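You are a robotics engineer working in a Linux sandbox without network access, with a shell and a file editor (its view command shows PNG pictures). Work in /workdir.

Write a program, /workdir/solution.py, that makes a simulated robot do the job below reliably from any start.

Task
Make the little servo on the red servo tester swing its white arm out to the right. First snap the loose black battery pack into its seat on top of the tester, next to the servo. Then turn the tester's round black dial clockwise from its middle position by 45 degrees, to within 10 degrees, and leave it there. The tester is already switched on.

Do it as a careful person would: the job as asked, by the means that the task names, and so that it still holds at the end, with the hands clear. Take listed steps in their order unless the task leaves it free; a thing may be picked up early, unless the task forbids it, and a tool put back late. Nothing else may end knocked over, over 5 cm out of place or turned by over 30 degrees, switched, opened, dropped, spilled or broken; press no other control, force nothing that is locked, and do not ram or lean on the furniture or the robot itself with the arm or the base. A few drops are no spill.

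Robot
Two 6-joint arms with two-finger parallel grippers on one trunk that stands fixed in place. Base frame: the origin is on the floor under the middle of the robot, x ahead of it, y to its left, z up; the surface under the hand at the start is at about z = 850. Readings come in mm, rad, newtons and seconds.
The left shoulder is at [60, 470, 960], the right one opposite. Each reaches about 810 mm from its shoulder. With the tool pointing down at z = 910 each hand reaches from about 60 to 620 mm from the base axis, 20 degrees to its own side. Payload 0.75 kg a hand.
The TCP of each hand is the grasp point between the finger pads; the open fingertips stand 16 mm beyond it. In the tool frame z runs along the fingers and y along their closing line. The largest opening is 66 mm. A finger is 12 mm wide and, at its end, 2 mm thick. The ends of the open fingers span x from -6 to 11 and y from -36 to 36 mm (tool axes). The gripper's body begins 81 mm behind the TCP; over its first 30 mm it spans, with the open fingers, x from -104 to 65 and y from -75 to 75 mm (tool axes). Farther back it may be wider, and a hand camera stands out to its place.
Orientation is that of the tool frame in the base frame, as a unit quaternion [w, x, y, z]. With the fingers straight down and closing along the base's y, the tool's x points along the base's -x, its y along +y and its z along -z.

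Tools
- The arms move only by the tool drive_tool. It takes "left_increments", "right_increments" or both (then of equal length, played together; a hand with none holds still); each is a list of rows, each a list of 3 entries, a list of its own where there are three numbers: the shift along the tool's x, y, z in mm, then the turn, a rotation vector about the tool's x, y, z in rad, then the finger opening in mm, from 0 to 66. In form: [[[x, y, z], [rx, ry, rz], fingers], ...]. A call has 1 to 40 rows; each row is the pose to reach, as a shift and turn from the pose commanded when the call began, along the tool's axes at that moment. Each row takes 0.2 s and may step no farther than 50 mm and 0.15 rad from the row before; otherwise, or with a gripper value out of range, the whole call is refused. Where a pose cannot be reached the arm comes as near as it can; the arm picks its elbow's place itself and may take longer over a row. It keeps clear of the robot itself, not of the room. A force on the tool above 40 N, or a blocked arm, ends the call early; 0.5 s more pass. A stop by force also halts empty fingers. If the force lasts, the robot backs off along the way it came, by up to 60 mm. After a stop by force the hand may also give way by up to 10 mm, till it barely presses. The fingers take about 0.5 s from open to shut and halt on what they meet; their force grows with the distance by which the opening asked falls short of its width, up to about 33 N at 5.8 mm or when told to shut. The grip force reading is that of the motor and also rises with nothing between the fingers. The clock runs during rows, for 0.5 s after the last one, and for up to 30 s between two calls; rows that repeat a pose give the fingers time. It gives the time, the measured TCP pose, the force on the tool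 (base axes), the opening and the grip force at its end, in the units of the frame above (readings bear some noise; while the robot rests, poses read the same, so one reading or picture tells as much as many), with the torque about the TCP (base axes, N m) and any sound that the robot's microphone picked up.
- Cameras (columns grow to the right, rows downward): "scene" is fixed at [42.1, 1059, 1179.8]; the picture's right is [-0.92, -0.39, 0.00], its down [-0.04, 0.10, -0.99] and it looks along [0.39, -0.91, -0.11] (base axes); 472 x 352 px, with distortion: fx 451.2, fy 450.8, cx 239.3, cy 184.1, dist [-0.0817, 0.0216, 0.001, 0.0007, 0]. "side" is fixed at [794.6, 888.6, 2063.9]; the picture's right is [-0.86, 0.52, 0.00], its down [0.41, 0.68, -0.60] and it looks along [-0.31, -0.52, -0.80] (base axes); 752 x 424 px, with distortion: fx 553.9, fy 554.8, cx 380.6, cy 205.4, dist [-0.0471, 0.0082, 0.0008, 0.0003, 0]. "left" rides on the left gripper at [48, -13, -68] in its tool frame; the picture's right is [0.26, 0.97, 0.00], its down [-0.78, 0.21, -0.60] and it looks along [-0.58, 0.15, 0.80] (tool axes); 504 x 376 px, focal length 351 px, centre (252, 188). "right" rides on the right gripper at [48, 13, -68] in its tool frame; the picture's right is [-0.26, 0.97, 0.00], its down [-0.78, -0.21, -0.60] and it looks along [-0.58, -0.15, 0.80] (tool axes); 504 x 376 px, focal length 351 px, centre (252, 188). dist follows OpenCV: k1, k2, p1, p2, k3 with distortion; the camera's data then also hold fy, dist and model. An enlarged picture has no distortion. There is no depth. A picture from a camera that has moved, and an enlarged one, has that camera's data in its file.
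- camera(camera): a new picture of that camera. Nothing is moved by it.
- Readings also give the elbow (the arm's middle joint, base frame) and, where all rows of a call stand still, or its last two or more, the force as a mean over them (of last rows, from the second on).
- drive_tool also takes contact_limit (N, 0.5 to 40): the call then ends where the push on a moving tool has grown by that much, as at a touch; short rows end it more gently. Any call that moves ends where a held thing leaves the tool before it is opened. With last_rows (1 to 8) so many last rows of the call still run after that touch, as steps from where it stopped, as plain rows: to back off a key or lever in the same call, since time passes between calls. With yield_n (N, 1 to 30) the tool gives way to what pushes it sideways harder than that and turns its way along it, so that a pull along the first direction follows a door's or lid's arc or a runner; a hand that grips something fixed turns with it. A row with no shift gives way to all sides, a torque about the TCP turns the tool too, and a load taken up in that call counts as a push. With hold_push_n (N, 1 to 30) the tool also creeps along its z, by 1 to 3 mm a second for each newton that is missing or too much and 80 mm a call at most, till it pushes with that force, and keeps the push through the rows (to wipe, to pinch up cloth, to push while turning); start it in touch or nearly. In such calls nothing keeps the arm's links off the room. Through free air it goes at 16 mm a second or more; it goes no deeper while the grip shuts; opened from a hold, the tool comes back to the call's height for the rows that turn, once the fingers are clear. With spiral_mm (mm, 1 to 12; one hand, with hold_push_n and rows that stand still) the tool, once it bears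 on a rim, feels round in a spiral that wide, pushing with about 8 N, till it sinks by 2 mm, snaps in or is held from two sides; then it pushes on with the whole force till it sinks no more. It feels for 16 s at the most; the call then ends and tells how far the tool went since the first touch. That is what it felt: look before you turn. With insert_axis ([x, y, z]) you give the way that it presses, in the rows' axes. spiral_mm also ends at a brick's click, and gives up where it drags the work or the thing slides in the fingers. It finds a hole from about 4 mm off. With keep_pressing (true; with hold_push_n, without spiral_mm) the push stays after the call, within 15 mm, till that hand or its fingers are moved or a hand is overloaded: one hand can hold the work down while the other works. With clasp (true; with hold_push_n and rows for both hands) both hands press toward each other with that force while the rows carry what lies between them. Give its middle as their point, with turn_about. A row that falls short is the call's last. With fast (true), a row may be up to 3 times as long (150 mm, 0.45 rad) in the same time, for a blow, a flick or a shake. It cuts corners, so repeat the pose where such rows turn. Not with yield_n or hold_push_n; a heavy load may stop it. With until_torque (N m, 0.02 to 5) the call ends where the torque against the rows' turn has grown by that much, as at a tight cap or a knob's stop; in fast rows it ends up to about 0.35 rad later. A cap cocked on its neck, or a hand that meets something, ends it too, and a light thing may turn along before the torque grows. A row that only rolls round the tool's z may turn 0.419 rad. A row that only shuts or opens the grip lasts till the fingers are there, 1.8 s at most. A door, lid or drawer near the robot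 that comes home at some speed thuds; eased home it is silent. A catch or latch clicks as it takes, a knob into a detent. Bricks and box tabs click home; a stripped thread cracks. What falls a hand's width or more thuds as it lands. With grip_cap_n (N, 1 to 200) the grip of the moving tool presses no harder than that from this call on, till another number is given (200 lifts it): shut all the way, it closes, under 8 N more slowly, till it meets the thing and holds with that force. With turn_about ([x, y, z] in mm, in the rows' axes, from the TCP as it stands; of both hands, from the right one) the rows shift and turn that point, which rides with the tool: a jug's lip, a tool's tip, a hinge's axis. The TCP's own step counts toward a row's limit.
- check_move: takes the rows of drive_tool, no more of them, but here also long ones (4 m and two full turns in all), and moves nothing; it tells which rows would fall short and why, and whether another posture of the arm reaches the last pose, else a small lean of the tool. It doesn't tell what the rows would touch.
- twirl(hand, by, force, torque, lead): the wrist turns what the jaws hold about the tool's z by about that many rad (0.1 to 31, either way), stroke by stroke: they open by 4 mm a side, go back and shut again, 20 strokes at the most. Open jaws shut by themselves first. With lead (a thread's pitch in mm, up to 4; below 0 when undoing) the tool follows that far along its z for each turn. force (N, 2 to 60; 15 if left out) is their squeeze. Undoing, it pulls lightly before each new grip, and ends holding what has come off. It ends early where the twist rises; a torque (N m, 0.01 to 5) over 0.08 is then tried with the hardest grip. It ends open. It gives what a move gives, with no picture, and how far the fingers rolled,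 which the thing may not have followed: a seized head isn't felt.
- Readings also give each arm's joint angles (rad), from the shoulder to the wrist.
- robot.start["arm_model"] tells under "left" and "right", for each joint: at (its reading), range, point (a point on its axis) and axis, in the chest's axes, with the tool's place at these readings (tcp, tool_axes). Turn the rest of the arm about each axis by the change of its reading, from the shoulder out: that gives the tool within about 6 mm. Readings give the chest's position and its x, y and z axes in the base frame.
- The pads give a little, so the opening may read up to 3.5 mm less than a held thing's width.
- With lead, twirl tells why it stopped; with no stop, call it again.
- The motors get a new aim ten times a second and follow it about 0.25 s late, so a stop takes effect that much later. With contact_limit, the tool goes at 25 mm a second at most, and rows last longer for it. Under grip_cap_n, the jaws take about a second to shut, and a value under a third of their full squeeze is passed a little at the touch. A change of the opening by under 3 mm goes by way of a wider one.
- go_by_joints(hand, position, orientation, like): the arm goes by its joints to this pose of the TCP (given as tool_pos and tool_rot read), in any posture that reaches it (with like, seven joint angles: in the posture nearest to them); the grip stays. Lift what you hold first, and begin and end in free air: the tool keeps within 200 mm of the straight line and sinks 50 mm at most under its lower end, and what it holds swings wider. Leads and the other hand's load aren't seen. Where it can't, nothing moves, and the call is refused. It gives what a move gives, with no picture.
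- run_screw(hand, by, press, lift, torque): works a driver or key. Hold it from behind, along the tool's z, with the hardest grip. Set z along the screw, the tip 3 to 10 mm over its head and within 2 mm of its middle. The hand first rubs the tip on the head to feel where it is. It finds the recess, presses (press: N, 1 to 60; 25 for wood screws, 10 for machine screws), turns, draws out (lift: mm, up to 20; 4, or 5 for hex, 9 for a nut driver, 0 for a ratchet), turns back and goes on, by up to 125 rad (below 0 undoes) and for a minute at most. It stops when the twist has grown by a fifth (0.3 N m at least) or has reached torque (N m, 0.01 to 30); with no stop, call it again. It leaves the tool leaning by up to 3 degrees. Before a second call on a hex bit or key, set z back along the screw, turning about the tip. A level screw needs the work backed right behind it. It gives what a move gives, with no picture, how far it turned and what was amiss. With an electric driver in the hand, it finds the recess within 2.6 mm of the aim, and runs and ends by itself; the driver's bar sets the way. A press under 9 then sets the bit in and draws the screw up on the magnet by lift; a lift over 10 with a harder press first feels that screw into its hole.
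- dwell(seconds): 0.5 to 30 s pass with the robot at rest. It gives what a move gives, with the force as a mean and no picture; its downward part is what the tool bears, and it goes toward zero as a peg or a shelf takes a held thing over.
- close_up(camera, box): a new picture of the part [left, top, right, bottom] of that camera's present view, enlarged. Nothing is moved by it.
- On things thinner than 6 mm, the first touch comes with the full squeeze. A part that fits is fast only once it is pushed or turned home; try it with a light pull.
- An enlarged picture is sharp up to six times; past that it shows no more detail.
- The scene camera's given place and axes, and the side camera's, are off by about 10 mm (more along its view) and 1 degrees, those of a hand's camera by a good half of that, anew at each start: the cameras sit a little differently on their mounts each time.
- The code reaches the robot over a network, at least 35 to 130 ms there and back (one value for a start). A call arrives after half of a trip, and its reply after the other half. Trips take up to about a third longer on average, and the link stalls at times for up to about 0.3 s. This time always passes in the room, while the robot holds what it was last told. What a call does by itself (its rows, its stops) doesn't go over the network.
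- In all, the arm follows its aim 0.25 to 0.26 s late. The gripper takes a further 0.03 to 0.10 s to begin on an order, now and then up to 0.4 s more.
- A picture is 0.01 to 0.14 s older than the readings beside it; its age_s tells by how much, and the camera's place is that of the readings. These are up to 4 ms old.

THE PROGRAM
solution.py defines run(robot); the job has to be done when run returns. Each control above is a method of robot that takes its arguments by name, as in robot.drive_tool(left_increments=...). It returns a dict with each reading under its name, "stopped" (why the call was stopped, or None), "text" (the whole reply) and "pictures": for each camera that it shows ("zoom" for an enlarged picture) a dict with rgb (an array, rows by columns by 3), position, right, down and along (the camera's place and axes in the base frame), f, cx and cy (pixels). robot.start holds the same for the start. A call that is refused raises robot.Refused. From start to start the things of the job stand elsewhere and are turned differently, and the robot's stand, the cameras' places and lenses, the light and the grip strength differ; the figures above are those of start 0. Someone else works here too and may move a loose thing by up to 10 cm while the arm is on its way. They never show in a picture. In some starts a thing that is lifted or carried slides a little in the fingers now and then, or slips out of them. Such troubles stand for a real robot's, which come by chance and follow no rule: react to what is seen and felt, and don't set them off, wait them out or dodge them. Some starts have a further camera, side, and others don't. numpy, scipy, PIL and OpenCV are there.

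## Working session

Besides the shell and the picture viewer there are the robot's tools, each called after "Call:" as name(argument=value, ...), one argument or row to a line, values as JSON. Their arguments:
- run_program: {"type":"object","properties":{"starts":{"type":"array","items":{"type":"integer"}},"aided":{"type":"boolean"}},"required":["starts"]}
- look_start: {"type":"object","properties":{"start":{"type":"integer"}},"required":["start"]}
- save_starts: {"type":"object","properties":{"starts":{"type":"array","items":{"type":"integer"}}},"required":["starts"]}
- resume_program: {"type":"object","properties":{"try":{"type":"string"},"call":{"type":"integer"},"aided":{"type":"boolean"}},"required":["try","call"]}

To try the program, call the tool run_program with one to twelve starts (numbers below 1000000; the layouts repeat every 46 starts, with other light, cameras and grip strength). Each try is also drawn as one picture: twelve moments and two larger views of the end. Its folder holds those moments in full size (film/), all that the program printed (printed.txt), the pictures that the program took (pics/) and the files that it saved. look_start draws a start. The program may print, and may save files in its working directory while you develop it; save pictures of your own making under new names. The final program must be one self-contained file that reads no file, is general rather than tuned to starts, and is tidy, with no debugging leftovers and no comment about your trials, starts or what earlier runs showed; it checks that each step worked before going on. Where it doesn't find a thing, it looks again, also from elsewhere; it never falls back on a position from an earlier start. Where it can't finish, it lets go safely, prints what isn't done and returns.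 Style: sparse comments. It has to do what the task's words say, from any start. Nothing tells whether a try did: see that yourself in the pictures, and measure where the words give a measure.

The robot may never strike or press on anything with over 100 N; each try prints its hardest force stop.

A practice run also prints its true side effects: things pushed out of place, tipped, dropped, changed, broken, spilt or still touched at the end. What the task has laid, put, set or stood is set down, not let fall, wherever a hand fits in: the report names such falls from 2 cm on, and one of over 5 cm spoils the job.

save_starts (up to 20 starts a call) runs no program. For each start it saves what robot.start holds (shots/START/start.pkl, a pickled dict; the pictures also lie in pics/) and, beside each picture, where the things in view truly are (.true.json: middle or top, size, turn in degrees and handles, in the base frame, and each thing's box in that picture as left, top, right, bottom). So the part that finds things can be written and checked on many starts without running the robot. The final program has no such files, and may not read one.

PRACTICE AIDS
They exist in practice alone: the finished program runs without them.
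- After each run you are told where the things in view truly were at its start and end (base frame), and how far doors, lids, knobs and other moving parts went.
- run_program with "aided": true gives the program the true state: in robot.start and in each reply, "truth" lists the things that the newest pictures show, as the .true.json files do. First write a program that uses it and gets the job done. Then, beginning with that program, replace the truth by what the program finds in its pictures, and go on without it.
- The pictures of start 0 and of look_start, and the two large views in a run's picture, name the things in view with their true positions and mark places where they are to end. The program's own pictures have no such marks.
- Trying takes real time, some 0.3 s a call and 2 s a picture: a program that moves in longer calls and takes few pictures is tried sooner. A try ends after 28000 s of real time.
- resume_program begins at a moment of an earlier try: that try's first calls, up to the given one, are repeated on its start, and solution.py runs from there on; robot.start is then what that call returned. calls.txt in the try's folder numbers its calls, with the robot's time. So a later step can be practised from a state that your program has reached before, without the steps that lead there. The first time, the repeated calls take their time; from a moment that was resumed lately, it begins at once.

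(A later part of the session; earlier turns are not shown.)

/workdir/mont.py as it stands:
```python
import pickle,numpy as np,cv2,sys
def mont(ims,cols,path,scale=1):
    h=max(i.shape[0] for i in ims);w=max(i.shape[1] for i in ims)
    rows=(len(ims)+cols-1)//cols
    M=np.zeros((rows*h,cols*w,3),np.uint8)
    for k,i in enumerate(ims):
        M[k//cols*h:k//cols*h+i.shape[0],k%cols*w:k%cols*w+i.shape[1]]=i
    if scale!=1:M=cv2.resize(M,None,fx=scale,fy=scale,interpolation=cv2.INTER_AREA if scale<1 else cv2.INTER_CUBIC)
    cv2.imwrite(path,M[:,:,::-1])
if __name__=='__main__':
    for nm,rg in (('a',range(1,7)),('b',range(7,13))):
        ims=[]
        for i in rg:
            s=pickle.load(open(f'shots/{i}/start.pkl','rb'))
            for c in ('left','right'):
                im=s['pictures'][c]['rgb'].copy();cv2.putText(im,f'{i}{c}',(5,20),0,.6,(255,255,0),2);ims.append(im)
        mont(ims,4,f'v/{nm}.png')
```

View /workdir/v/a.png

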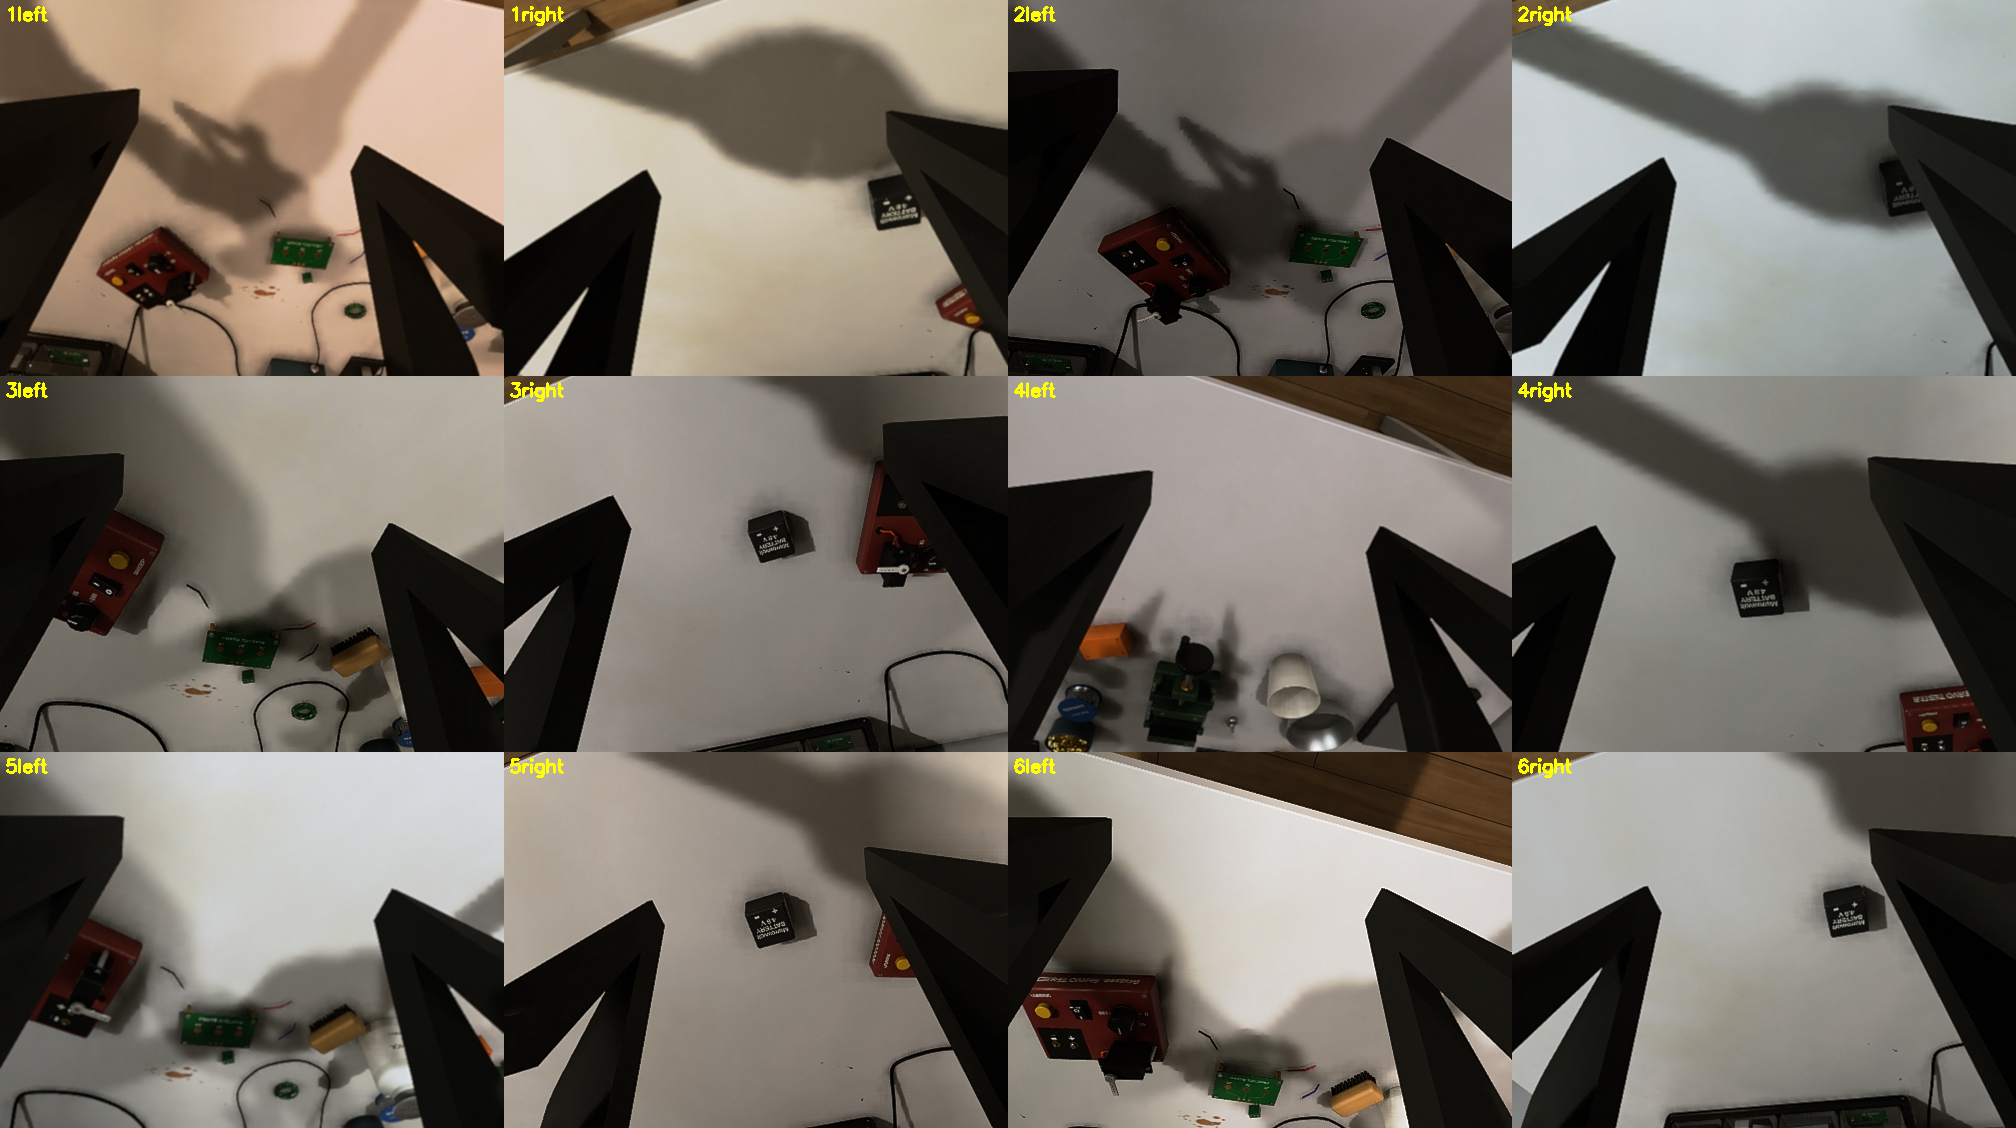

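```bash
cd /workdir; cat > solution.py <<'E'
import numpy as np, pickle, time
from scipy.spatial.transform import Rotation as Rot
def q2R(q): return Rot.from_quat([q[1],q[2],q[3],q[0]]).as_matrix()
def R2q(R):
    q=Rot.from_matrix(R).as_quat(); return [float(q[3]),float(q[0]),float(q[1]),float(q[2])]
def toolR(az,lean):
    R=np.diag([-1.,1,-1])
    return Rot.from_euler('z',az,degrees=True).as_matrix()@Rot.from_euler('y',-lean,degrees=True).as_matrix()@R
LOG=[]
def run(robot):
    T={t['name']:t for t in robot.start['truth']}
    print(type(robot.start['truth']), dir(robot))
    te=np.array(T['servo tester']['centre'])
    def rec(n,r):
        print(n,list(r['pictures']),r['text']); LOG.append((n,r)); return r
    r=rec('drive',robot.drive_tool(right_increments=[[[0,0,0],[0,0,0],66]]))
    r=rec('check',robot.check_move(right_increments=[[[-400,300,100],[0,0,0],66]]))
    for az,lean,tgt,d in [(40,10,te,220),(10,20,te,170),(80,20,te,170),(40,30,te,140),(0,0,np.array([450,-200,880.]),150),(90,0,np.array([450,-200,880.]),150)]:
        R=toolR(az,lean)
        al=R@np.array([-.58,-.15,.8]); cam=tgt-al*d
        p=cam-R@np.array([48,13,-68.])
        try:
            r=rec('go',robot.go_by_joints(hand='right',position=[float(v) for v in p],orientation=R2q(R)))
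        except robot.Refused as e:
            print('refused',e); continue
        print('asked',p,R2q(R))
        rec('cam',robot.camera(camera='right'))
        rec('zoom',robot.close_up(camera='right',box=[126,94,378,282]))
    pickle.dump(LOG,open('log.pkl','wb'))
E
```

```text
(no output)
```

Call:
run_program(
  starts=[5],
  aided=true,
)

```text
start 5: the program ran to its end; ended at 11 s after 20 calls; force stops 0; side effects: none; picture: runs/003_start5/film.png
truly, at the start (base frame, mm): servo tester middle [512.0, -30.0, 884.0], turned -20.0 degrees; servo angle dial middle [468.0, -40.0, 889.0], turned to -0.0 degrees (shut -90.0, open 90.0); servo horn middle [497.0, 11.0, 921.0], turned to -0.0 degrees (shut -92.0, open 92.0); battery pack middle [450.0, -200.0, 865.0], turned -90.0 degrees; jumper wire middle [506.0, 78.0, 852.0], turned 50.0 degrees; servo tester switch middle [508.0, -58.0, 882.0], turned to 12.0 degrees (shut -12.0, open 12.0); sweep button middle [542.0, -71.0, 883.0], slid to -0.0 (shut 0.0, open 3.0); jumper wire middle [529.0, 201.0, 852.0], turned -55.0 degrees; practice board middle [570.0, 140.0, 858.0], turned -86.0 degrees; flux brush middle [538.0, 275.0, 866.0], turned -32.0 degrees; jumper wire middle [569.0, 229.0, 852.0], turned -15.0 degrees; alcohol dispenser dish middle [550.0, 350.0, 950.0], slid to -0.0 (shut 0.0, open 7.0); three-way terminal block middle [628.0, 165.0, 857.0], turned -62.0 degrees; alcohol dispenser middle [550.0, 350.0, 894.0], turned -90.0 degrees
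truly, at the end (base frame, mm): servo tester middle [521.0, -12.0, 884.0], turned -32.0 degrees; servo angle dial middle [476.0, -12.0, 889.0], turned to -0.0 degrees (shut -90.0, open 90.0); battery pack middle [443.0, -212.0, 865.0], turned -68.0 degrees; sweep button middle [542.0, -58.0, 883.0], slid to -0.0 (shut 0.0, open 3.0); servo tester switch middle [511.0, -39.0, 882.0], turned to 12.0 degrees (shut -12.0, open 12.0); servo horn middle [515.0, 31.0, 921.0], turned to -0.0 degrees (shut -92.0, open 92.0); jumper wire middle [509.0, 82.0, 852.0], turned 50.0 degrees; jumper wire middle [529.0, 201.0, 852.0], turned -55.0 degrees; practice board middle [570.0, 140.0, 858.0], turned -86.0 degrees; flux brush middle [538.0, 275.0, 866.0], turned -32.0 degrees; jumper wire middle [569.0, 229.0, 852.0], turned -15.0 degrees; alcohol dispenser dish middle [550.0, 350.0, 950.0], slid to -0.0 (shut 0.0, open 7.0); three-way terminal block middle [628.0, 165.0, 857.0], turned -62.0 degrees; alcohol dispenser middle [550.0, 350.0, 894.0], turned -90.0 degrees
truly, parts that move: servo angle dial turns from -90 (shut) to 90 (open) degrees: -0 at the start, -0 to -0 on the way, -0 at the end; servo horn turns from -92 (shut) to 92 (open) degrees: -0 at the start, -0 to -0 on the way, -0 at the end; servo tester switch turns from -12 (shut) to 12 (open) degrees: 12 at the start, 12 to 12 on the way, 12 at the end; sweep button slides from 0 (shut) to 3 (open) mm: -0 at the start, -0 to -0 on the way, -0 at the end; alcohol dispenser dish slides from 0 (shut) to 7 (open) mm: -0 at the start, -0 to -0 on the way, -0 at the end
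eft_grasp_force: 0.1
left_joint angles: [1.059, 0.318, 0.0, 1.107, 0.0, 1.731, 1.056]
left_elbow: [132.4, 339.0, 1223.4]
right_tool_pos: [473.6, -63.1, 892.7]
right_tool_rot: [0.232, -0.328, 0.912, 0.082]
right_contact_force: [13.7, 6.4, 5.4]
right_wrist_torque: [-0.04, 0.37, 0.02]
right_width: 65.7
right_grasp_force: 0.1
right_joint angles: [0.796, 0.553, 0.0, 1.412, -0.084, 0.682, 0.155]
right_elbow: [204.0, -320.6, 1185.0]
chest position: [0.0, -0.2, 960.1]
chest axes: [[1.0, 0.0, 0.0001], [0.0, 1.0, 0.0001], [-0.0001, -0.0001, 1.0]]
asked [467.97937829 -56.49442912 905.50511777] [0.24321034680169393, -0.3303660895493521, 0.9076733711903687, 0.08852132690137686]
cam ['right'] taken
zoom ['zoom'] 2.00 times; it has an f, cx and cy of its own
go [] time_s: 8.8
left_tool_pos: [277.9, 82.9, 1070.6]
left_tool_rot: [-0.003, 0.001, 1.0, 0.006]
left_contact_force: [-3.5, 3.8, -2.9]
left_wrist_torque: [-0.22, -0.07, 0.0]
left_width: 66.2
left_grasp_force: 0.0
left_joint angles: [1.059, 0.318, 0.0, 1.107, 0.0, 1.731, 1.056]
left_elbow: [132.4, 339.0, 1223.4]
right_tool_pos: [410.9, -189.1, 914.4]
right_tool_rot: [-0.012, -0.004, 1.0, -0.012]
right_contact_force: [14.0, 12.0, -2.3]
right_wrist_torque: [0.17, -0.27, 0.05]
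right_width: 66.1
right_grasp_force: 0.0
right_joint angles: [0.675, 0.405, 0.0, 1.499, -0.003, 1.271, 0.668]
right_elbow: [199.0, -362.1, 1213.3]
chest position: [0.1, -0.1, 960.1]
chest axes: [[1.0, 0.0, 0.0], [0.0, 1.0, 0.0], [0.0, 0.0, 1.0]]
asked [ 411.  -190.5  932. ] [0.0, 0.0, 1.0, 0.0]
cam ['right'] taken
zoom ['zoom'] 2.00 times; it has an f, cx and cy of its own
go [] time_s: 11.0
left_tool_pos: [277.9, 82.8, 1070.7]
left_tool_rot: [-0.003, 0.001, 1.0, 0.006]
left_contact_force: [-1.6, 4.2, -2.4]
left_wrist_torque: [-0.23, -0.04, -0.02]
left_width: 66.2
left_grasp_force: 0.1
left_joint angles: [1.059, 0.318, 0.0, 1.105, 0.0, 1.731, 1.056]
left_elbow: [132.4, 339.0, 1223.4]
right_tool_pos: [438.4, -239.2, 914.3]
right_tool_rot: [-0.019, -0.705, 0.709, 0.004]
right_contact_force: [16.4, 10.9, 0.9]
right_wrist_torque: [-0.17, 0.31, -0.03]
right_width: 66.1
right_grasp_force: 0.2
right_joint angles: [0.548, 0.389, 0.0, 1.525, -0.002, 1.267, -1.016]
right_elbow: [204.4, -381.0, 1214.7]
chest position: [0.1, -0.1, 960.1]
chest axes: [[1.0, 0.0, 0.0], [0.0, 1.0, 0.0], [0.0, 0.0, 1.0]]
asked [ 440.5 -239.   932. ] [0.0, -0.7071067811865475, 0.7071067811865477, 0.0]
cam ['right'] taken
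zoom ['zoom'] 2.00 times; it has an f, cx and cy of its own
```

View /workdir/runs/003_start5/film.png

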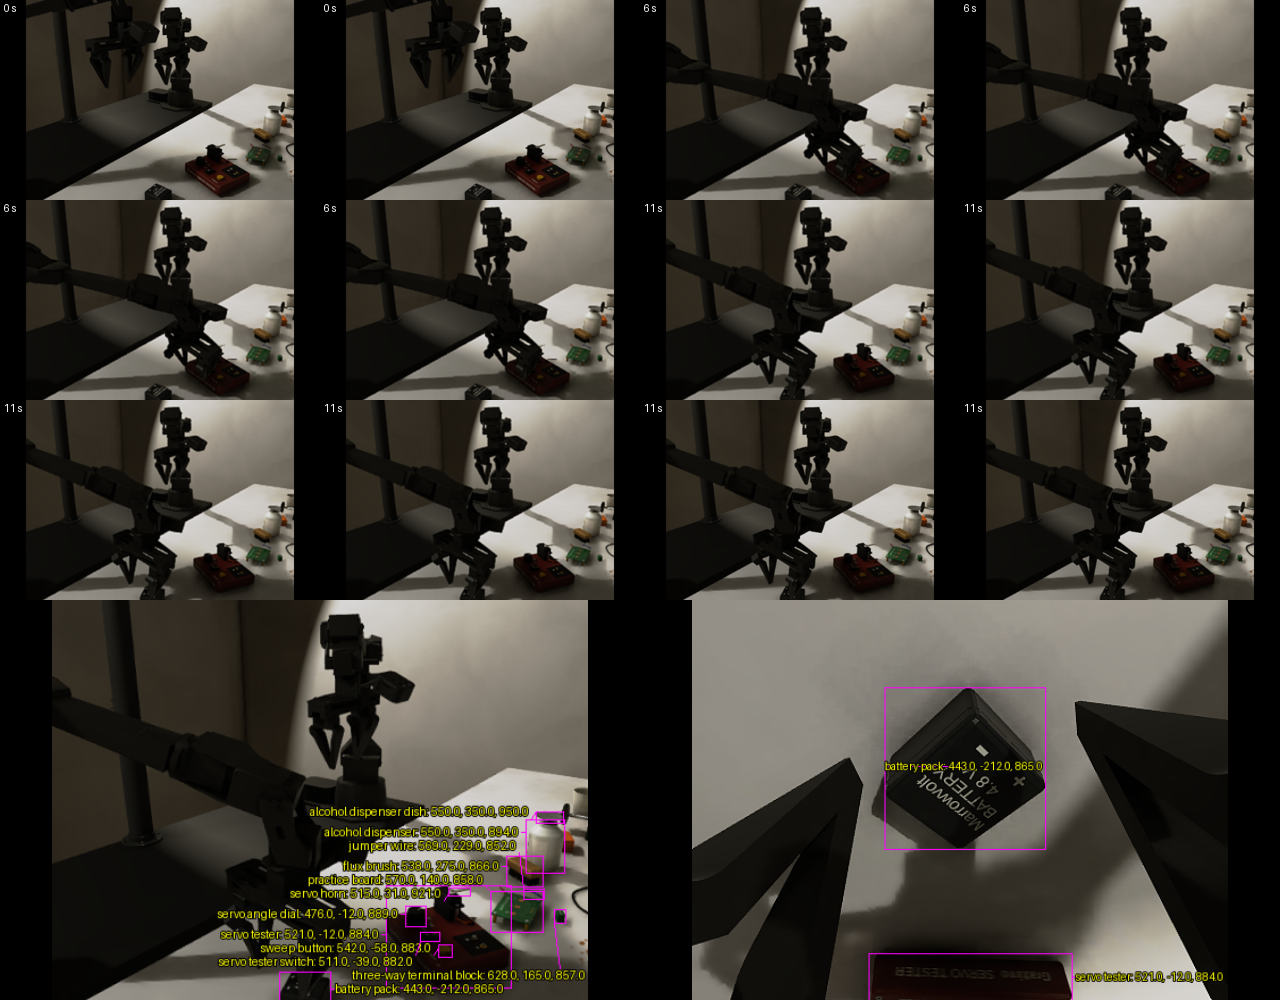

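```bash
cd /workdir/runs/003_start5; ls . pics film; cat calls.txt; head -60 printed.txt | cut -c1-1500
```

```text
.:
calls.txt
film
film.png
log.pkl
pics
printed.txt
solution.py

film:
00_0s.png
01_0s.png
02_6s.png
03_6s.png
04_6s.png
05_6s.png
06_11s.png
07_11s.png
08_11s.png
09_11s.png
10_11s.png
11_11s.png

pics:
000_left.json
000_left.png
000_right.json
000_right.png
000_scene.json
000_scene.png
000_side.json
000_side.png
004_right.json
004_right.png
005_zoom.json
005_zoom.png
007_right.json
007_right.png
008_zoom.json
008_zoom.png
011_right.json
011_right.png
012_zoom.json
012_zoom.png
014_right.json
014_right.png
015_zoom.json
015_zoom.png
017_right.json
017_right.png
018_zoom.json
018_zoom.png
021_right.json
021_right.png
022_zoom.json
022_zoom.png
1 0.8 s drive_tool
2 0.9 s check_move
3 2.2 s go_by_joints
4 2.2 s camera
5 2.3 s close_up
6 3.6 s go_by_joints
7 3.6 s camera
8 3.7 s close_up
9 5.7 s go_by_joints
10 5.7 s camera
11 5.8 s close_up
12 7.3 s go_by_joints
13 7.3 s camera
14 7.4 s close_up
15 8.8 s go_by_joints
16 8.9 s camera
17 9.0 s close_up
18 11.0 s go_by_joints
19 11.0 s camera
20 11.1 s close_up
<class 'list'> ['Refused', '__class__', '__delattr__', '__dict__', '__dir__', '__doc__', '__eq__', '__firstlineno__', '__format__', '__ge__', '__getattr__', '__getattribute__', '__getstate__', '__gt__', '__hash__', '__init__', '__init_subclass__', '__le__', '__lt__', '__module__', '__ne__', '__new__', '__reduce__', '__reduce_ex__', '__repr__', '__setattr__', '__sizeof__', '__static_attributes__', '__str__', '__subclasshook__', '__weakref__', '_answer', '_n', 'start']
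drive [] time_s: 0.8
left_tool_pos: [277.8, 82.9, 1070.2]
left_tool_rot: [-0.003, 0.001, 1.0, 0.006]
left_contact_force: [-3.7, 7.5, -5.7]
left_mean force: [-3.57, 6.55, -5.18]
left_wrist_torque: [-0.4, -0.09, -0.03]
left_width: 66.2
left_grasp_force: 0.1
left_joint angles: [1.058, 0.318, 0.0, 1.108, 0.0, 1.73, 1.056]
left_elbow: [132.4, 339.0, 1223.4]
right_tool_pos: [311.3, -169.0, 1116.7]
right_tool_rot: [-0.004, 0.0, 1.0, -0.003]
right_contact_force: [-2.4, -2.1, -2.6]
right_mean force: [-1.95, -1.35, -1.98]
right_wrist_torque: [0.0, -0.1, -0.04]
right_width: 65.9
right_grasp_force: 0.1
right_joint angles: [0.874, 0.145, 0.0, 1.197, 0.002, 1.812, 0.873]
right_elbow: [124.5, -391.5, 1244.9]
right joints allow a turn about the tool's z of: [2.094, -3.84]
chest position: [0.1, -0.1, 960.1]
chest axes: [[1.0, 0.0, 0.0], [0.0, 1.0, 0.0], [0.0, 0.0, 1.0]]
check [] right hand would fall short: row 1 (row 1: joint 5 at its end (1 is at the shoulder); short by 393.0 mm and 0.0 rad; no clear posture reaches the last pose from here)
go [] time_s: 2.2
left_tool_pos: [277.8, 82.8, 1070.4]
left_tool_rot: [-0.003, 0.001, 1.0, 0.006]
left_contact_force: [-2.8, 7.6, -6.1]
left_wrist_torque: [-0.34, -0.1, 0.0]
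left_width: 66.2
left_grasp_force: 0.1
left_joint angles: [1.058, 0.318, 0.0, 1.108, 0.0, 1.731, 1.056]
left_elbow: [132.4, 339.0, 1223.4]
right_tool_pos: [420.3, -79.4, 968.3]
right_tool_rot: [0.069, -0.34, 0.938, 0.024]
right_contact_force: [-15.8, -15.9, -4.1]
right_wrist_torque: [-0.21, 0.26, -0.05]
right_width: 65.9
right_grasp_force: 0.1
right_joint angles: [0.834, 0.531, 0.0, 1.115, -0.021, 1.351, 0.14]
right_elbow: [196.8, -321.8, 1189.0]
chest position: [0.1, -0.1, 960.1]
chest axes: [[1.0, 0.0, 0.0], [0.0, 1.0, 0.0], [0.0, 0.0, 1.0]]
asked [424.72708994 -77.12252086 976.53684238] [0.08189960831908932, -0.34071865342161006, 0.9361168066628591, 0.029809019626209157]
cam ['right'] taken
zoom ['zoom'] 2.00 times; it has an f, cx and cy of its own
go [] time_s: 3.6
left_tool_pos: [277.8, 82.8, 1070.5]
left_tool_rot: [-0.003, 0.001, 1.0, 0.006]
left_contact_force: [-3.3, 6.4, -4.4]
left_wrist_torque: [-0.32, -0.11, -0.01]
left_width: 66.2
left_grasp_force: 0.0
left_joint angles: [1.058, 0.318, 0.0, 1.108, 0.0, 1.731, 1.056]
left_elbow: [132.4, 339.0, 1223.4]
right_tool_pos: [438.0, -34.3, 921.3]
right_tool_rot: [0.164, -0.087, 0.983, 0.006]
right_contact_force: [-11.7, -17.8, -1.0]
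right_wrist_torque: [-0.25, 0.28, -0.07]
right_width: 65.9
```

```bash
cd /workdir; python3 -c "
import cv2,glob
from mont import mont
f=sorted(glob.glob('runs/003_start5/pics/0[0-9][0-9]_*.png'))[4:]
ims=[cv2.imread(x)[:,:,::-1] for x in f];print([i.shape for i in ims])
import numpy as np
ims=[(255*(i/255.)**.6).astype(np.uint8) for i in ims]
mont(ims,4,'v/a.png')"; grep -A0 -E "^asked|right_tool" runs/003_start5/printed.txt
```

```text
[(376, 504, 3), (376, 504, 3), (376, 504, 3), (376, 504, 3), (376, 504, 3), (376, 504, 3), (376, 504, 3), (376, 504, 3), (376, 504, 3), (376, 504, 3), (376, 504, 3), (376, 504, 3)]
right_tool_pos: [311.3, -169.0, 1116.7]
right_tool_rot: [-0.004, 0.0, 1.0, -0.003]
--
right_tool_pos: [420.3, -79.4, 968.3]
right_tool_rot: [0.069, -0.34, 0.938, 0.024]
--
asked [424.72708994 -77.12252086 976.53684238] [0.08189960831908932, -0.34071865342161006, 0.9361168066628591, 0.029809019626209157]
--
right_tool_pos: [438.0, -34.3, 921.3]
right_tool_rot: [0.164, -0.087, 0.983, 0.006]
--
asked [440.09928087 -29.98520407 930.59287896] [0.17298739392508947, -0.08583165117743129, 0.981060262190407, 0.01513443590133862]
--
right_tool_pos: [484.7, -98.3, 903.3]
right_tool_rot: [0.108, -0.633, 0.758, 0.111]
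--
asked [487.39460211 -97.55951469 930.59287896] [0.13302222155948898, -0.633022221559489, 0.754406506735489, 0.11161889704894963]
--
right_tool_pos: [473.6, -63.1, 892.7]
right_tool_rot: [0.232, -0.328, 0.912, 0.082]
--
asked [467.97937829 -56.49442912 905.50511777] [0.24321034680169393, -0.3303660895493521, 0.9076733711903687, 0.08852132690137686]
--
right_tool_pos: [410.9, -189.1, 914.4]
right_tool_rot: [-0.012, -0.004, 1.0, -0.012]
--
asked [ 411.  -190.5  932. ] [0.0, 0.0, 1.0, 0.0]
--
right_tool_pos: [438.4, -239.2, 914.3]
right_tool_rot: [-0.019, -0.705, 0.709, 0.004]
--
asked [ 440.5 -239.   932. ] [0.0, -0.7071067811865475, 0.7071067811865477, 0.0]
```

View /workdir/v/a.png

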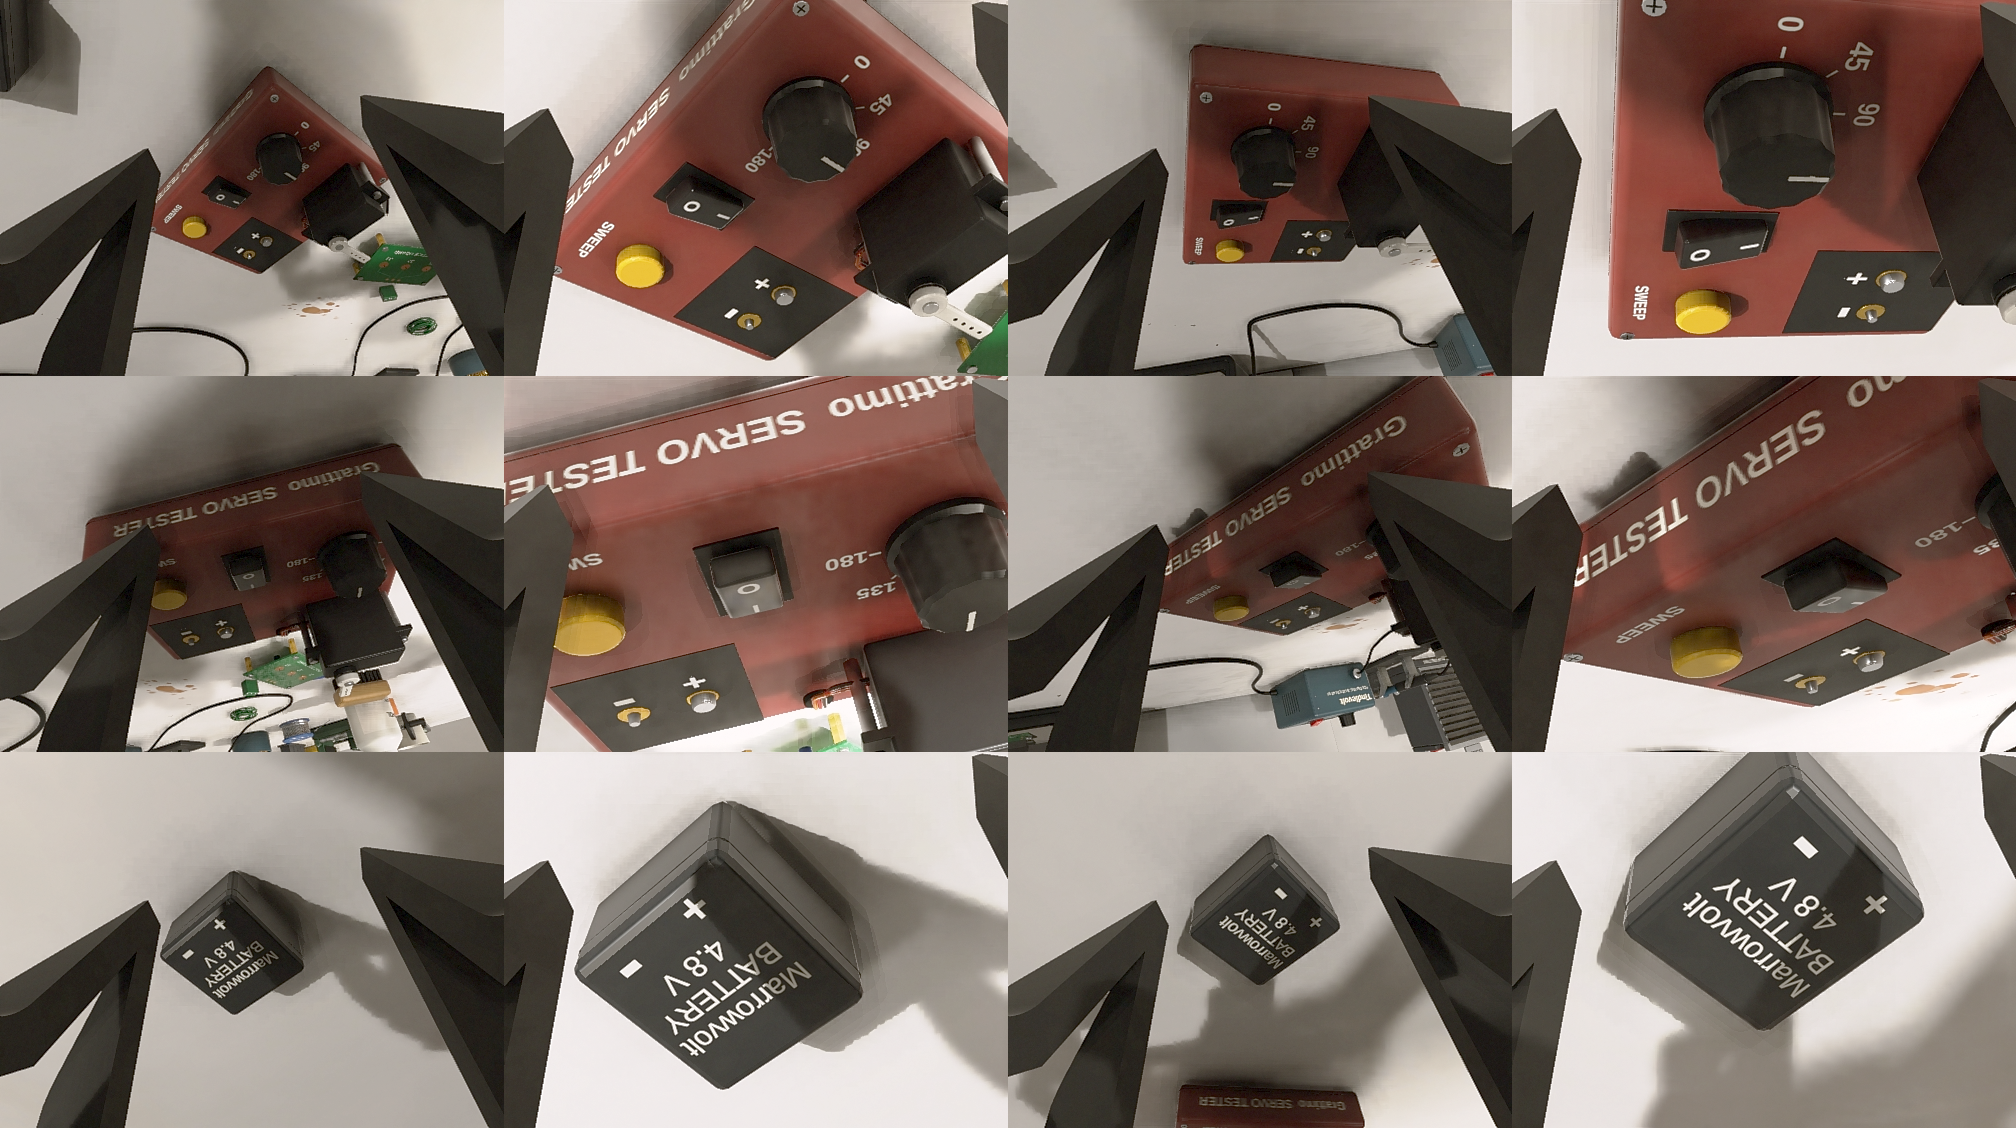

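```bash
cd /workdir; cat > kin.py <<'E'
import numpy as np
from scipy.spatial.transform import Rotation as Rot
def rx(a): c,s=np.cos(a),np.sin(a); return np.array([[1,0,0],[0,c,-s],[0,s,c]])
def ry(a): c,s=np.cos(a),np.sin(a); return np.array([[c,0,s],[0,1,0],[-s,0,c]])
def rz(a): c,s=np.cos(a),np.sin(a); return np.array([[c,-s,0],[s,c,0],[0,0,1]])
def q2R(q): return Rot.from_quat([q[1],q[2],q[3],q[0]]).as_matrix()
def R2q(R):
    q=Rot.from_matrix(R).as_quat(); return [float(q[3]),float(q[0]),float(q[1]),float(q[2])]
def pose(R,p):
    T=np.eye(4);T[:3,:3]=R;T[:3,3]=p;return T
inv=np.linalg.inv
R0=ry(np.pi/2)
UP=np.array([59.55,0,300.]);L1=np.hypot(59.55,300);A1=np.arctan2(59.55,300);L2=300.;L3=200.
LO=np.array([-3.054,-1.815,.035,-3.054,-1.8326,-3.054]);HI=np.array([3.054,1.2217,3.107,3.054,2.199,3.054])
def sh(hand): return np.array([60,470. if hand=='left' else -470.,960])
def sg(hand): return -1 if hand=='left' else 1
def fk(hand,q):
    s=sg(hand);A=rz(s*q[0]);F=A@ry(q[1]+q[2]-np.pi/2)
    w=sh(hand)+A@ry(q[1])@UP+F[:,0]*L2
    R=F@rx(s*q[3])@ry(q[4])@rx(s*q[5])@R0
    return pose(R,w+R[:,2]*L3)
def ik(hand,T,flip=False):
    s=sg(hand);w=T[:3,3]-T[:3,2]*L3-sh(hand);d=np.linalg.norm(w)
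    if d>=L1+L2: return None
    az=np.arctan2(w[1],w[0]);r=np.hypot(w[0],w[1])
    bend=np.arccos((d*d-L1*L1-L2*L2)/(2*L1*L2))
    up=np.arctan2(r,w[2])-np.arctan2(L2*np.sin(bend),L1+L2*np.cos(bend))
    q2=up-A1;q3=bend+A1
    M=(rz(az)@ry(q2+q3-np.pi/2)).T@T[:3,:3]@R0.T
    k=-1 if flip else 1
    q5=k*np.arccos(np.clip(M[0,0],-1,1));q4=np.arctan2(k*M[1,0],-k*M[2,0]);q6=np.arctan2(k*M[0,1],k*M[0,2])
    return np.array([s*az,q2,q3,s*q4,q5,s*q6])
def toolR(az,lean,over=True):
    """fingers point along azimuth az, leaning from straight down"""
    return rz(az)@ry(-lean)@np.diag([-1.,1,-1])@(rz(np.pi) if over else np.eye(3))
E
cat > t1.py <<'E'
from kin import *
import pickle,json,glob
L=pickle.load(open('runs/003_start5/log.pkl','rb'))
for n,r in L:
    if n=='go':
        q=np.delete(r['right_joint angles'],2);T=fk('right',q)
        Tm=pose(q2R(r['right_tool_rot']),r['right_tool_pos'])
        print((T[:3,3]-Tm[:3,3]).round(1),Rot.from_matrix(T[:3,:3].T@Tm[:3,:3]).as_rotvec().round(3),(ik('right',Tm)-q).round(3))
q=np.delete(r['left_joint angles'],2);Tm=pose(q2R(r['left_tool_rot']),r['left_tool_pos']);print((ik('left',Tm)-q).round(3))
for i in range(36):
    T={}
    for f in glob.glob(f'shots/{i}/pics/*.true.json'):
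        for t in json.load(open(f))['things']: T[t['name']]=t
    te=T['servo tester'];a=np.radians(te['yaw']);c=np.array(te['centre']);c[2]=880
    seat=c+rz(a)@[38,26,20];dial=c+rz(a)@[-38,-24,14]
    out=f"{i} "
    for h in('left','right'):
        out+=f" | {h[0]} {np.linalg.norm((seat-sh(h))[:2]):.0f}"
        for k in range(4):
            for lean in range(0,80,1):
                R=toolR(a+k*np.pi/2,np.radians(lean))
                w=seat-R[:,2]*200-sh(h)
                if np.linalg.norm(w)<595:
                    out+=f" {['+x','+y','-x','-y'][k]}:{lean}";break
    out+=f"   dial {np.linalg.norm((dial-sh('left'))[:2]):.0f} {np.linalg.norm((dial-sh('right'))[:2]):.0f}"
    print(out)
E
python3 t1.py
```

```text
[-0.3  0.1 -0.2] [ 0.001 -0.     0.001] [ 0.     0.001 -0.002 -0.002  0.001  0.002]
[ 0.1  0.1 -0.5] [ 0.001 -0.002  0.   ] [ 0.001 -0.002  0.002 -0.002 -0.001  0.002]
[0.5 0.1 0.4] [-0.002  0.    -0.   ] [-0.     0.     0.001  0.002  0.001 -0.002]
[-0.1  0.4  0.5] [0.    0.002 0.002] [-0.001  0.001  0.     0.001  0.001  0.001]
[ 0.6 -0.3 -0.1] [ 0.001 -0.    -0.   ] [ 0.002 -0.001  0.001 -0.001  0.     0.002]
[ 0.4 -0.1 -0.1] [ 0.    -0.001 -0.001] [ 0.    -0.001  0.002  0.001 -0.001 -0.001]Traceback (most recent call last):
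  File "/workdir/t1.py", line 9, in <module>
    q=np.delete(r['left_joint angles'],2);Tm=pose(q2R(r['left_tool_rot']),r['left_tool_pos']);print((ik('left',Tm)-q).round(3))
                ~^^^^^^^^^^^^^^^^^^^^^
KeyError: 'left_joint angles'
```

```bash
cd /workdir; sed -i "s/^q=np.delete(r\['left_joint angles'\]/r=L[0][1];q=np.delete(r['left_joint angles']/" t1.py; python3 t1.py | tail -37
```

```text
[ 0.001 -0.001 -0.    -0.001  0.     0.   ]
0  | l 722 +x:48 | r 711 +y:49   dial 678 629
1  | l 751 +x:59 | r 942   dial 663 890
2  | l 672 +y:28 | r 802   dial 650 883
3  | l 686 +y:64 -x:41 | r 531 +x:0 +y:0 -x:0 -y:0   dial 721 611
4  | l 761 | r 854   dial 676 858
5  | l 697 +x:38 | r 671 +y:31   dial 653 593
6  | l 716 +x:51 | r 681 +y:34   dial 625 676
7  | l 719 +y:44 | r 666 -x:28   dial 649 720
8  | l 764 | r 707 +x:48   dial 753 616
9  | l 682 +x:31 | r 827   dial 628 747
10  | l 632 -x:16 | r 799   dial 704 870
11  | l 621 +y:34 -x:14 | r 829   dial 675 914
12  | l 777 -y:68 | r 726 +x:44   dial 819 656
13  | l 589 -x:4 -y:9 | r 810   dial 679 842
14  | l 847 | r 678 +y:44 -x:43   dial 767 702
15  | l 745 -y:55 | r 714 +x:47   dial 819 676
16  | l 619 -x:12 | r 655 -y:23   dial 705 686
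17  | l 694 +x:35 | r 909   dial 639 825
18  | l 706 +y:63 -x:64 | r 591 -x:6 -y:5   dial 730 679
19  | l 787 | r 634 +y:19 -x:31   dial 697 640
20  | l 745 -x:51 | r 647 -y:20   dial 821 710
21  | l 759 +x:57 | r 735 +y:47   dial 678 682
22  | l 715 +y:66 | r 768   dial 627 777
23  | l 634 -x:17 | r 705 -y:39   dial 698 776
24  | l 670 +y:27 | r 551 +x:0 +y:0 -x:0 -y:0   dial 649 642
25  | l 750 +x:53 | r 653 +y:21   dial 674 601
26  | l 577 +x:0 +y:0 -x:0 -y:0 | r 696 +x:36   dial 618 610
27  | l 760 -y:57 | r 662 +x:24   dial 810 592
28  | l 776 | r 723   dial 746 634
29  | l 598 -x:6 | r 761 -y:58   dial 674 821
30  | l 774 | r 624 +y:28 -x:15   dial 699 670
31  | l 683 +y:33 | r 625 +y:44 -x:15   dial 610 682
32  | l 708 +x:40 | r 832   dial 622 787
33  | l 789 | r 674 +y:33   dial 740 593
34  | l 772 +x:63 | r 748 +y:55   dial 700 682
35  | l 614 -x:27 -y:12 | r 883   dial 693 860
```

```bash
cd /workdir; cat > exp.py <<'E'
import pickle
LOG=[]
CAM={'left':(np.array([48,-13,-68.]),np.array([-.58,.15,.8])),'right':(np.array([48,13,-68.]),np.array([-.58,-.15,.8]))}
def best_q(hand,T):
    out=[]
    for f in (False,True):
        q=ik(hand,T,f)
        if q is not None and (q>LO+.03).all() and (q<HI-.03).all(): out.append(q)
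    return out[0] if out else None
def run(robot):
    T={t['name']:t for t in robot.start['truth']}
    te=np.array(T['servo tester']['centre']);te[2]=880
    ba=np.array(T['battery pack']['centre']);ba[2]=880
    def rec(n,r,**k):
        LOG.append((n,r,k)); return r
    h='right'
    rec('go',robot.go_by_joints(hand='left',position=[300,450,1150],orientation=R2q(toolR(0,0,False))))
    for az,lean,over,tgt,d in [(60,37,1,te,260),(25,37,1,te,230),(90,37,1,te,230),(75,15,1,te,240),(20,55,1,te,240),(100,55,1,te,240),(50,0,0,te,260),(10,0,0,te,260),(100,0,0,te,260),(0,37,1,ba,170),(70,37,1,ba,170),(10,10,1,ba,170),(30,0,0,ba,190),(-30,0,0,ba,190)]:
        R=toolR(np.radians(az),np.radians(lean),over)
        cam=tgt-R@CAM[h][1]*d
        P=pose(R,cam-R@CAM[h][0]+[0,0,12])
        q=best_q(h,P)
        if q is None: print('no',az,lean,ik(h,P));continue
        try:
            r=rec('go',robot.go_by_joints(hand=h,position=P[:3,3].tolist(),orientation=R2q(R),like=np.insert(q,2,0).tolist()),P=P,q=q)
        except robot.Refused as e:
            print('refused',e); continue
        print(P[:3,3].round(),q.round(2),(np.delete(r[h+'_joint angles'],2)-q).round(3))
        rec('cam',robot.camera(camera=h))
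        if tgt is te:
            for b in ([126,94,252,188],[252,94,378,188],[126,188,252,282],[252,188,378,282]) if lean==37 else ([126,94,378,282],):
                rec('zoom',robot.close_up(camera=h,box=b))
        else: rec('zoom',robot.close_up(camera=h,box=[168,125,336,250]))
    pickle.dump(LOG,open('log.pkl','wb'))
E
cat kin.py exp.py > solution.py
```

```text
(no output)
```

Call:
run_program(
  starts=[24],
  aided=true,
)

```text
start 24: the program ran to its end; ended at 42 s after 49 calls; force stops 0; side effects: none; picture: runs/004_start24/film.png
truly, at the start (base frame, mm): servo tester middle [474.0, -40.0, 884.0], turned -161.0 degrees; servo angle dial middle [502.0, -5.0, 889.0], turned to -0.0 degrees (shut -90.0, open 90.0); sweep button middle [425.0, -27.0, 883.0], slid to -0.0 (shut 0.0, open 3.0); servo tester switch middle [459.0, -16.0, 882.0], turned to 12.0 degrees (shut -12.0, open 12.0); battery pack middle [450.0, -200.0, 865.0], turned -90.0 degrees; servo horn middle [511.0, -63.0, 921.0], turned to -0.0 degrees (shut -92.0, open 92.0); jumper wire middle [506.0, 78.0, 852.0], turned 50.0 degrees; jumper wire middle [528.0, 202.0, 852.0], turned -55.0 degrees; practice board middle [570.0, 140.0, 858.0], turned -86.0 degrees; flux brush middle [538.0, 275.0, 866.0], turned -32.0 degrees; jumper wire middle [569.0, 229.0, 852.0], turned -15.0 degrees; alcohol dispenser dish middle [550.0, 350.0, 950.0], slid to -0.0 (shut 0.0, open 7.0); three-way terminal block middle [628.0, 165.0, 857.0], turned -62.0 degrees; alcohol dispenser middle [550.0, 350.0, 894.0], turned -90.0 degrees
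truly, at the end (base frame, mm): servo tester middle [474.0, -40.0, 884.0], turned -161.0 degrees; servo angle dial middle [502.0, -5.0, 889.0], turned to -0.0 degrees (shut -90.0, open 90.0); battery pack middle [450.0, -200.0, 865.0], turned -90.0 degrees; servo horn middle [511.0, -63.0, 921.0], turned to -0.0 degrees (shut -92.0, open 92.0); sweep button middle [425.0, -27.0, 883.0], slid to -0.0 (shut 0.0, open 3.0); servo tester switch middle [459.0, -16.0, 882.0], turned to 12.0 degrees (shut -12.0, open 12.0); jumper wire middle [506.0, 78.0, 852.0], turned 50.0 degrees; alcohol dispenser dish middle [550.0, 350.0, 950.0], slid to -0.0 (shut 0.0, open 7.0); practice board middle [570.0, 140.0, 858.0], turned -86.0 degrees; alcohol dispenser middle [550.0, 350.0, 894.0], turned -90.0 degrees; vise crank middle [540.0, 583.0, 886.0], turned to 0.0 degrees (shut 0.0, open 3960.0); printed block middle [555.0, 472.0, 863.0], turned -66.0 degrees; jumper wire middle [528.0, 202.0, 852.0], turned -55.0 degrees; flux brush middle [538.0, 275.0, 866.0], turned -32.0 degrees; three-way terminal block middle [628.0, 165.0, 857.0], turned -62.0 degrees; jumper wire middle [569.0, 229.0, 852.0], turned -15.0 degrees
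truly, parts that move: servo angle dial turns from -90 (shut) to 90 (open) degrees: -0 at the start, -0 to -0 on the way, -0 at the end; sweep button slides from 0 (shut) to 3 (open) mm: -0 at the start, -0 to -0 on the way, -0 at the end; servo tester switch turns from -12 (shut) to 12 (open) degrees: 12 at the start, 12 to 12 on the way, 12 at the end; servo horn turns from -92 (shut) to 92 (open) degrees: -0 at the start, -0 to -0 on the way, -0 at the end; alcohol dispenser dish slides from 0 (shut) to 7 (open) mm: -0 at the start, -0 to -0 on the way, -0 at the end; vise crank turns from 0 (shut) to 3960 (open) degrees: 0 at the start, 0 to 0 on the way, 0 at the end
[ 495.  -55. 1066.] [0.69 0.47 1.02 0.24 1.05 2.73] [ 0.004  0.006  0.016 -0.008  0.004 -0.   ]
[ 482.  -60. 1036.] [ 0.85  0.42  1.2  -0.31  0.94 -2.62] [-0.002  0.046  0.004  0.003 -0.001  0.008]
[ 496.  -42. 1036.] [0.62 0.69 0.74 0.53 1.34 2.16] [ 0.002  0.009  0.009 -0.003 -0.    -0.006]
no 75 15 None
[ 436.  -78. 1038.] [ 0.99  0.19  1.68 -0.95  0.64 -1.9 ] [-0.003  0.039  0.002 -0.003  0.001  0.014]
[ 505.  -85. 1038.] [0.44 0.63 0.99 0.95 1.32 1.68] [ 0.005  0.004  0.018 -0.014 -0.009 -0.007]
[ 388. -102. 1032.] [ 0.84  0.5   0.95 -0.    1.69 -0.03] [-0.005  0.045  0.012  0.009 -0.005  0.006]
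[ 368.  -32. 1032.] [0.96 0.77 0.46 0.   1.91 0.78] [-0.004  0.009  0.01   0.002  0.001 -0.01 ]
[ 466. -146. 1032.] [ 0.67  0.64  0.7  -0.    1.8  -1.07] [ 0.003  0.048 -0.001  0.     0.005  0.009]
[ 449. -212.  977.] [ 0.76  0.12  1.84 -0.63  0.79 -2.02] [-0.004  0.039 -0.005  0.01   0.009 -0.003]
[ 462. -205.  977.] [0.4  0.18 1.76 0.64 0.84 1.97] [ 0.004  0.005  0.014 -0.009 -0.002 -0.007]
[ 490. -206.  968.] [ 0.58  0.42  1.31 -0.07  1.26 -2.72] [-0.005  0.008  0.011  0.004 -0.001  0.002]
[ 388. -218.  976.] [0.66 0.21 1.58 0.   1.35 0.13] [-0.002  0.039 -0.003 -0.003 -0.004 -0.01 ]
[ 404. -155.  976.] [0.74 0.39 1.31 0.   1.44 1.26] [-0.001  0.003  0.018 -0.    -0.005 -0.009]
```

```bash
cd /workdir; cat > t2.py <<'E'
import pickle,cv2,numpy as np
from mont import mont
L=pickle.load(open('runs/004_start24/log.pkl','rb'))
ims=[]
for i,(n,r,k) in enumerate(L):
    if n=='cam':
        im=(255*(r['pictures']['right']['rgb']/255.)**.6).astype(np.uint8);cv2.putText(im,str(i),(5,20),0,.6,(0,0,255),2);ims.append(im)
mont(ims[:12],4,'v/a.png')
print({k:v for k,v in L[3][1]['pictures']['zoom'].items() if k!='rgb'},{k:v for k,v in L[2][1]['pictures']['right'].items() if k!='rgb'}, L[2][1].keys())
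E
python3 t2.py
```

```text
{'position': array([ 503.5,  -61.2, 1139.4]), 'right': array([ 0.7353, -0.6611, -0.1495]), 'down': array([-0.664 , -0.7468,  0.0365]), 'along': array([-0.1358,  0.0724, -0.9881]), 'f': 1404.1, 'cx': 504.0, 'cy': 376.0, 'age_s': 0.02} {'position': array([ 503.4,  -61.2, 1139.3]), 'right': array([ 0.7354, -0.661 , -0.1493]), 'down': array([-0.6639, -0.7469,  0.0367]), 'along': array([-0.1358,  0.0721, -0.9881]), 'f': 351.0, 'cx': 252.0, 'cy': 188.0, 'age_s': 0.027} dict_keys(['stopped', 'text', 'taken', 'truth', 'pictures'])
```

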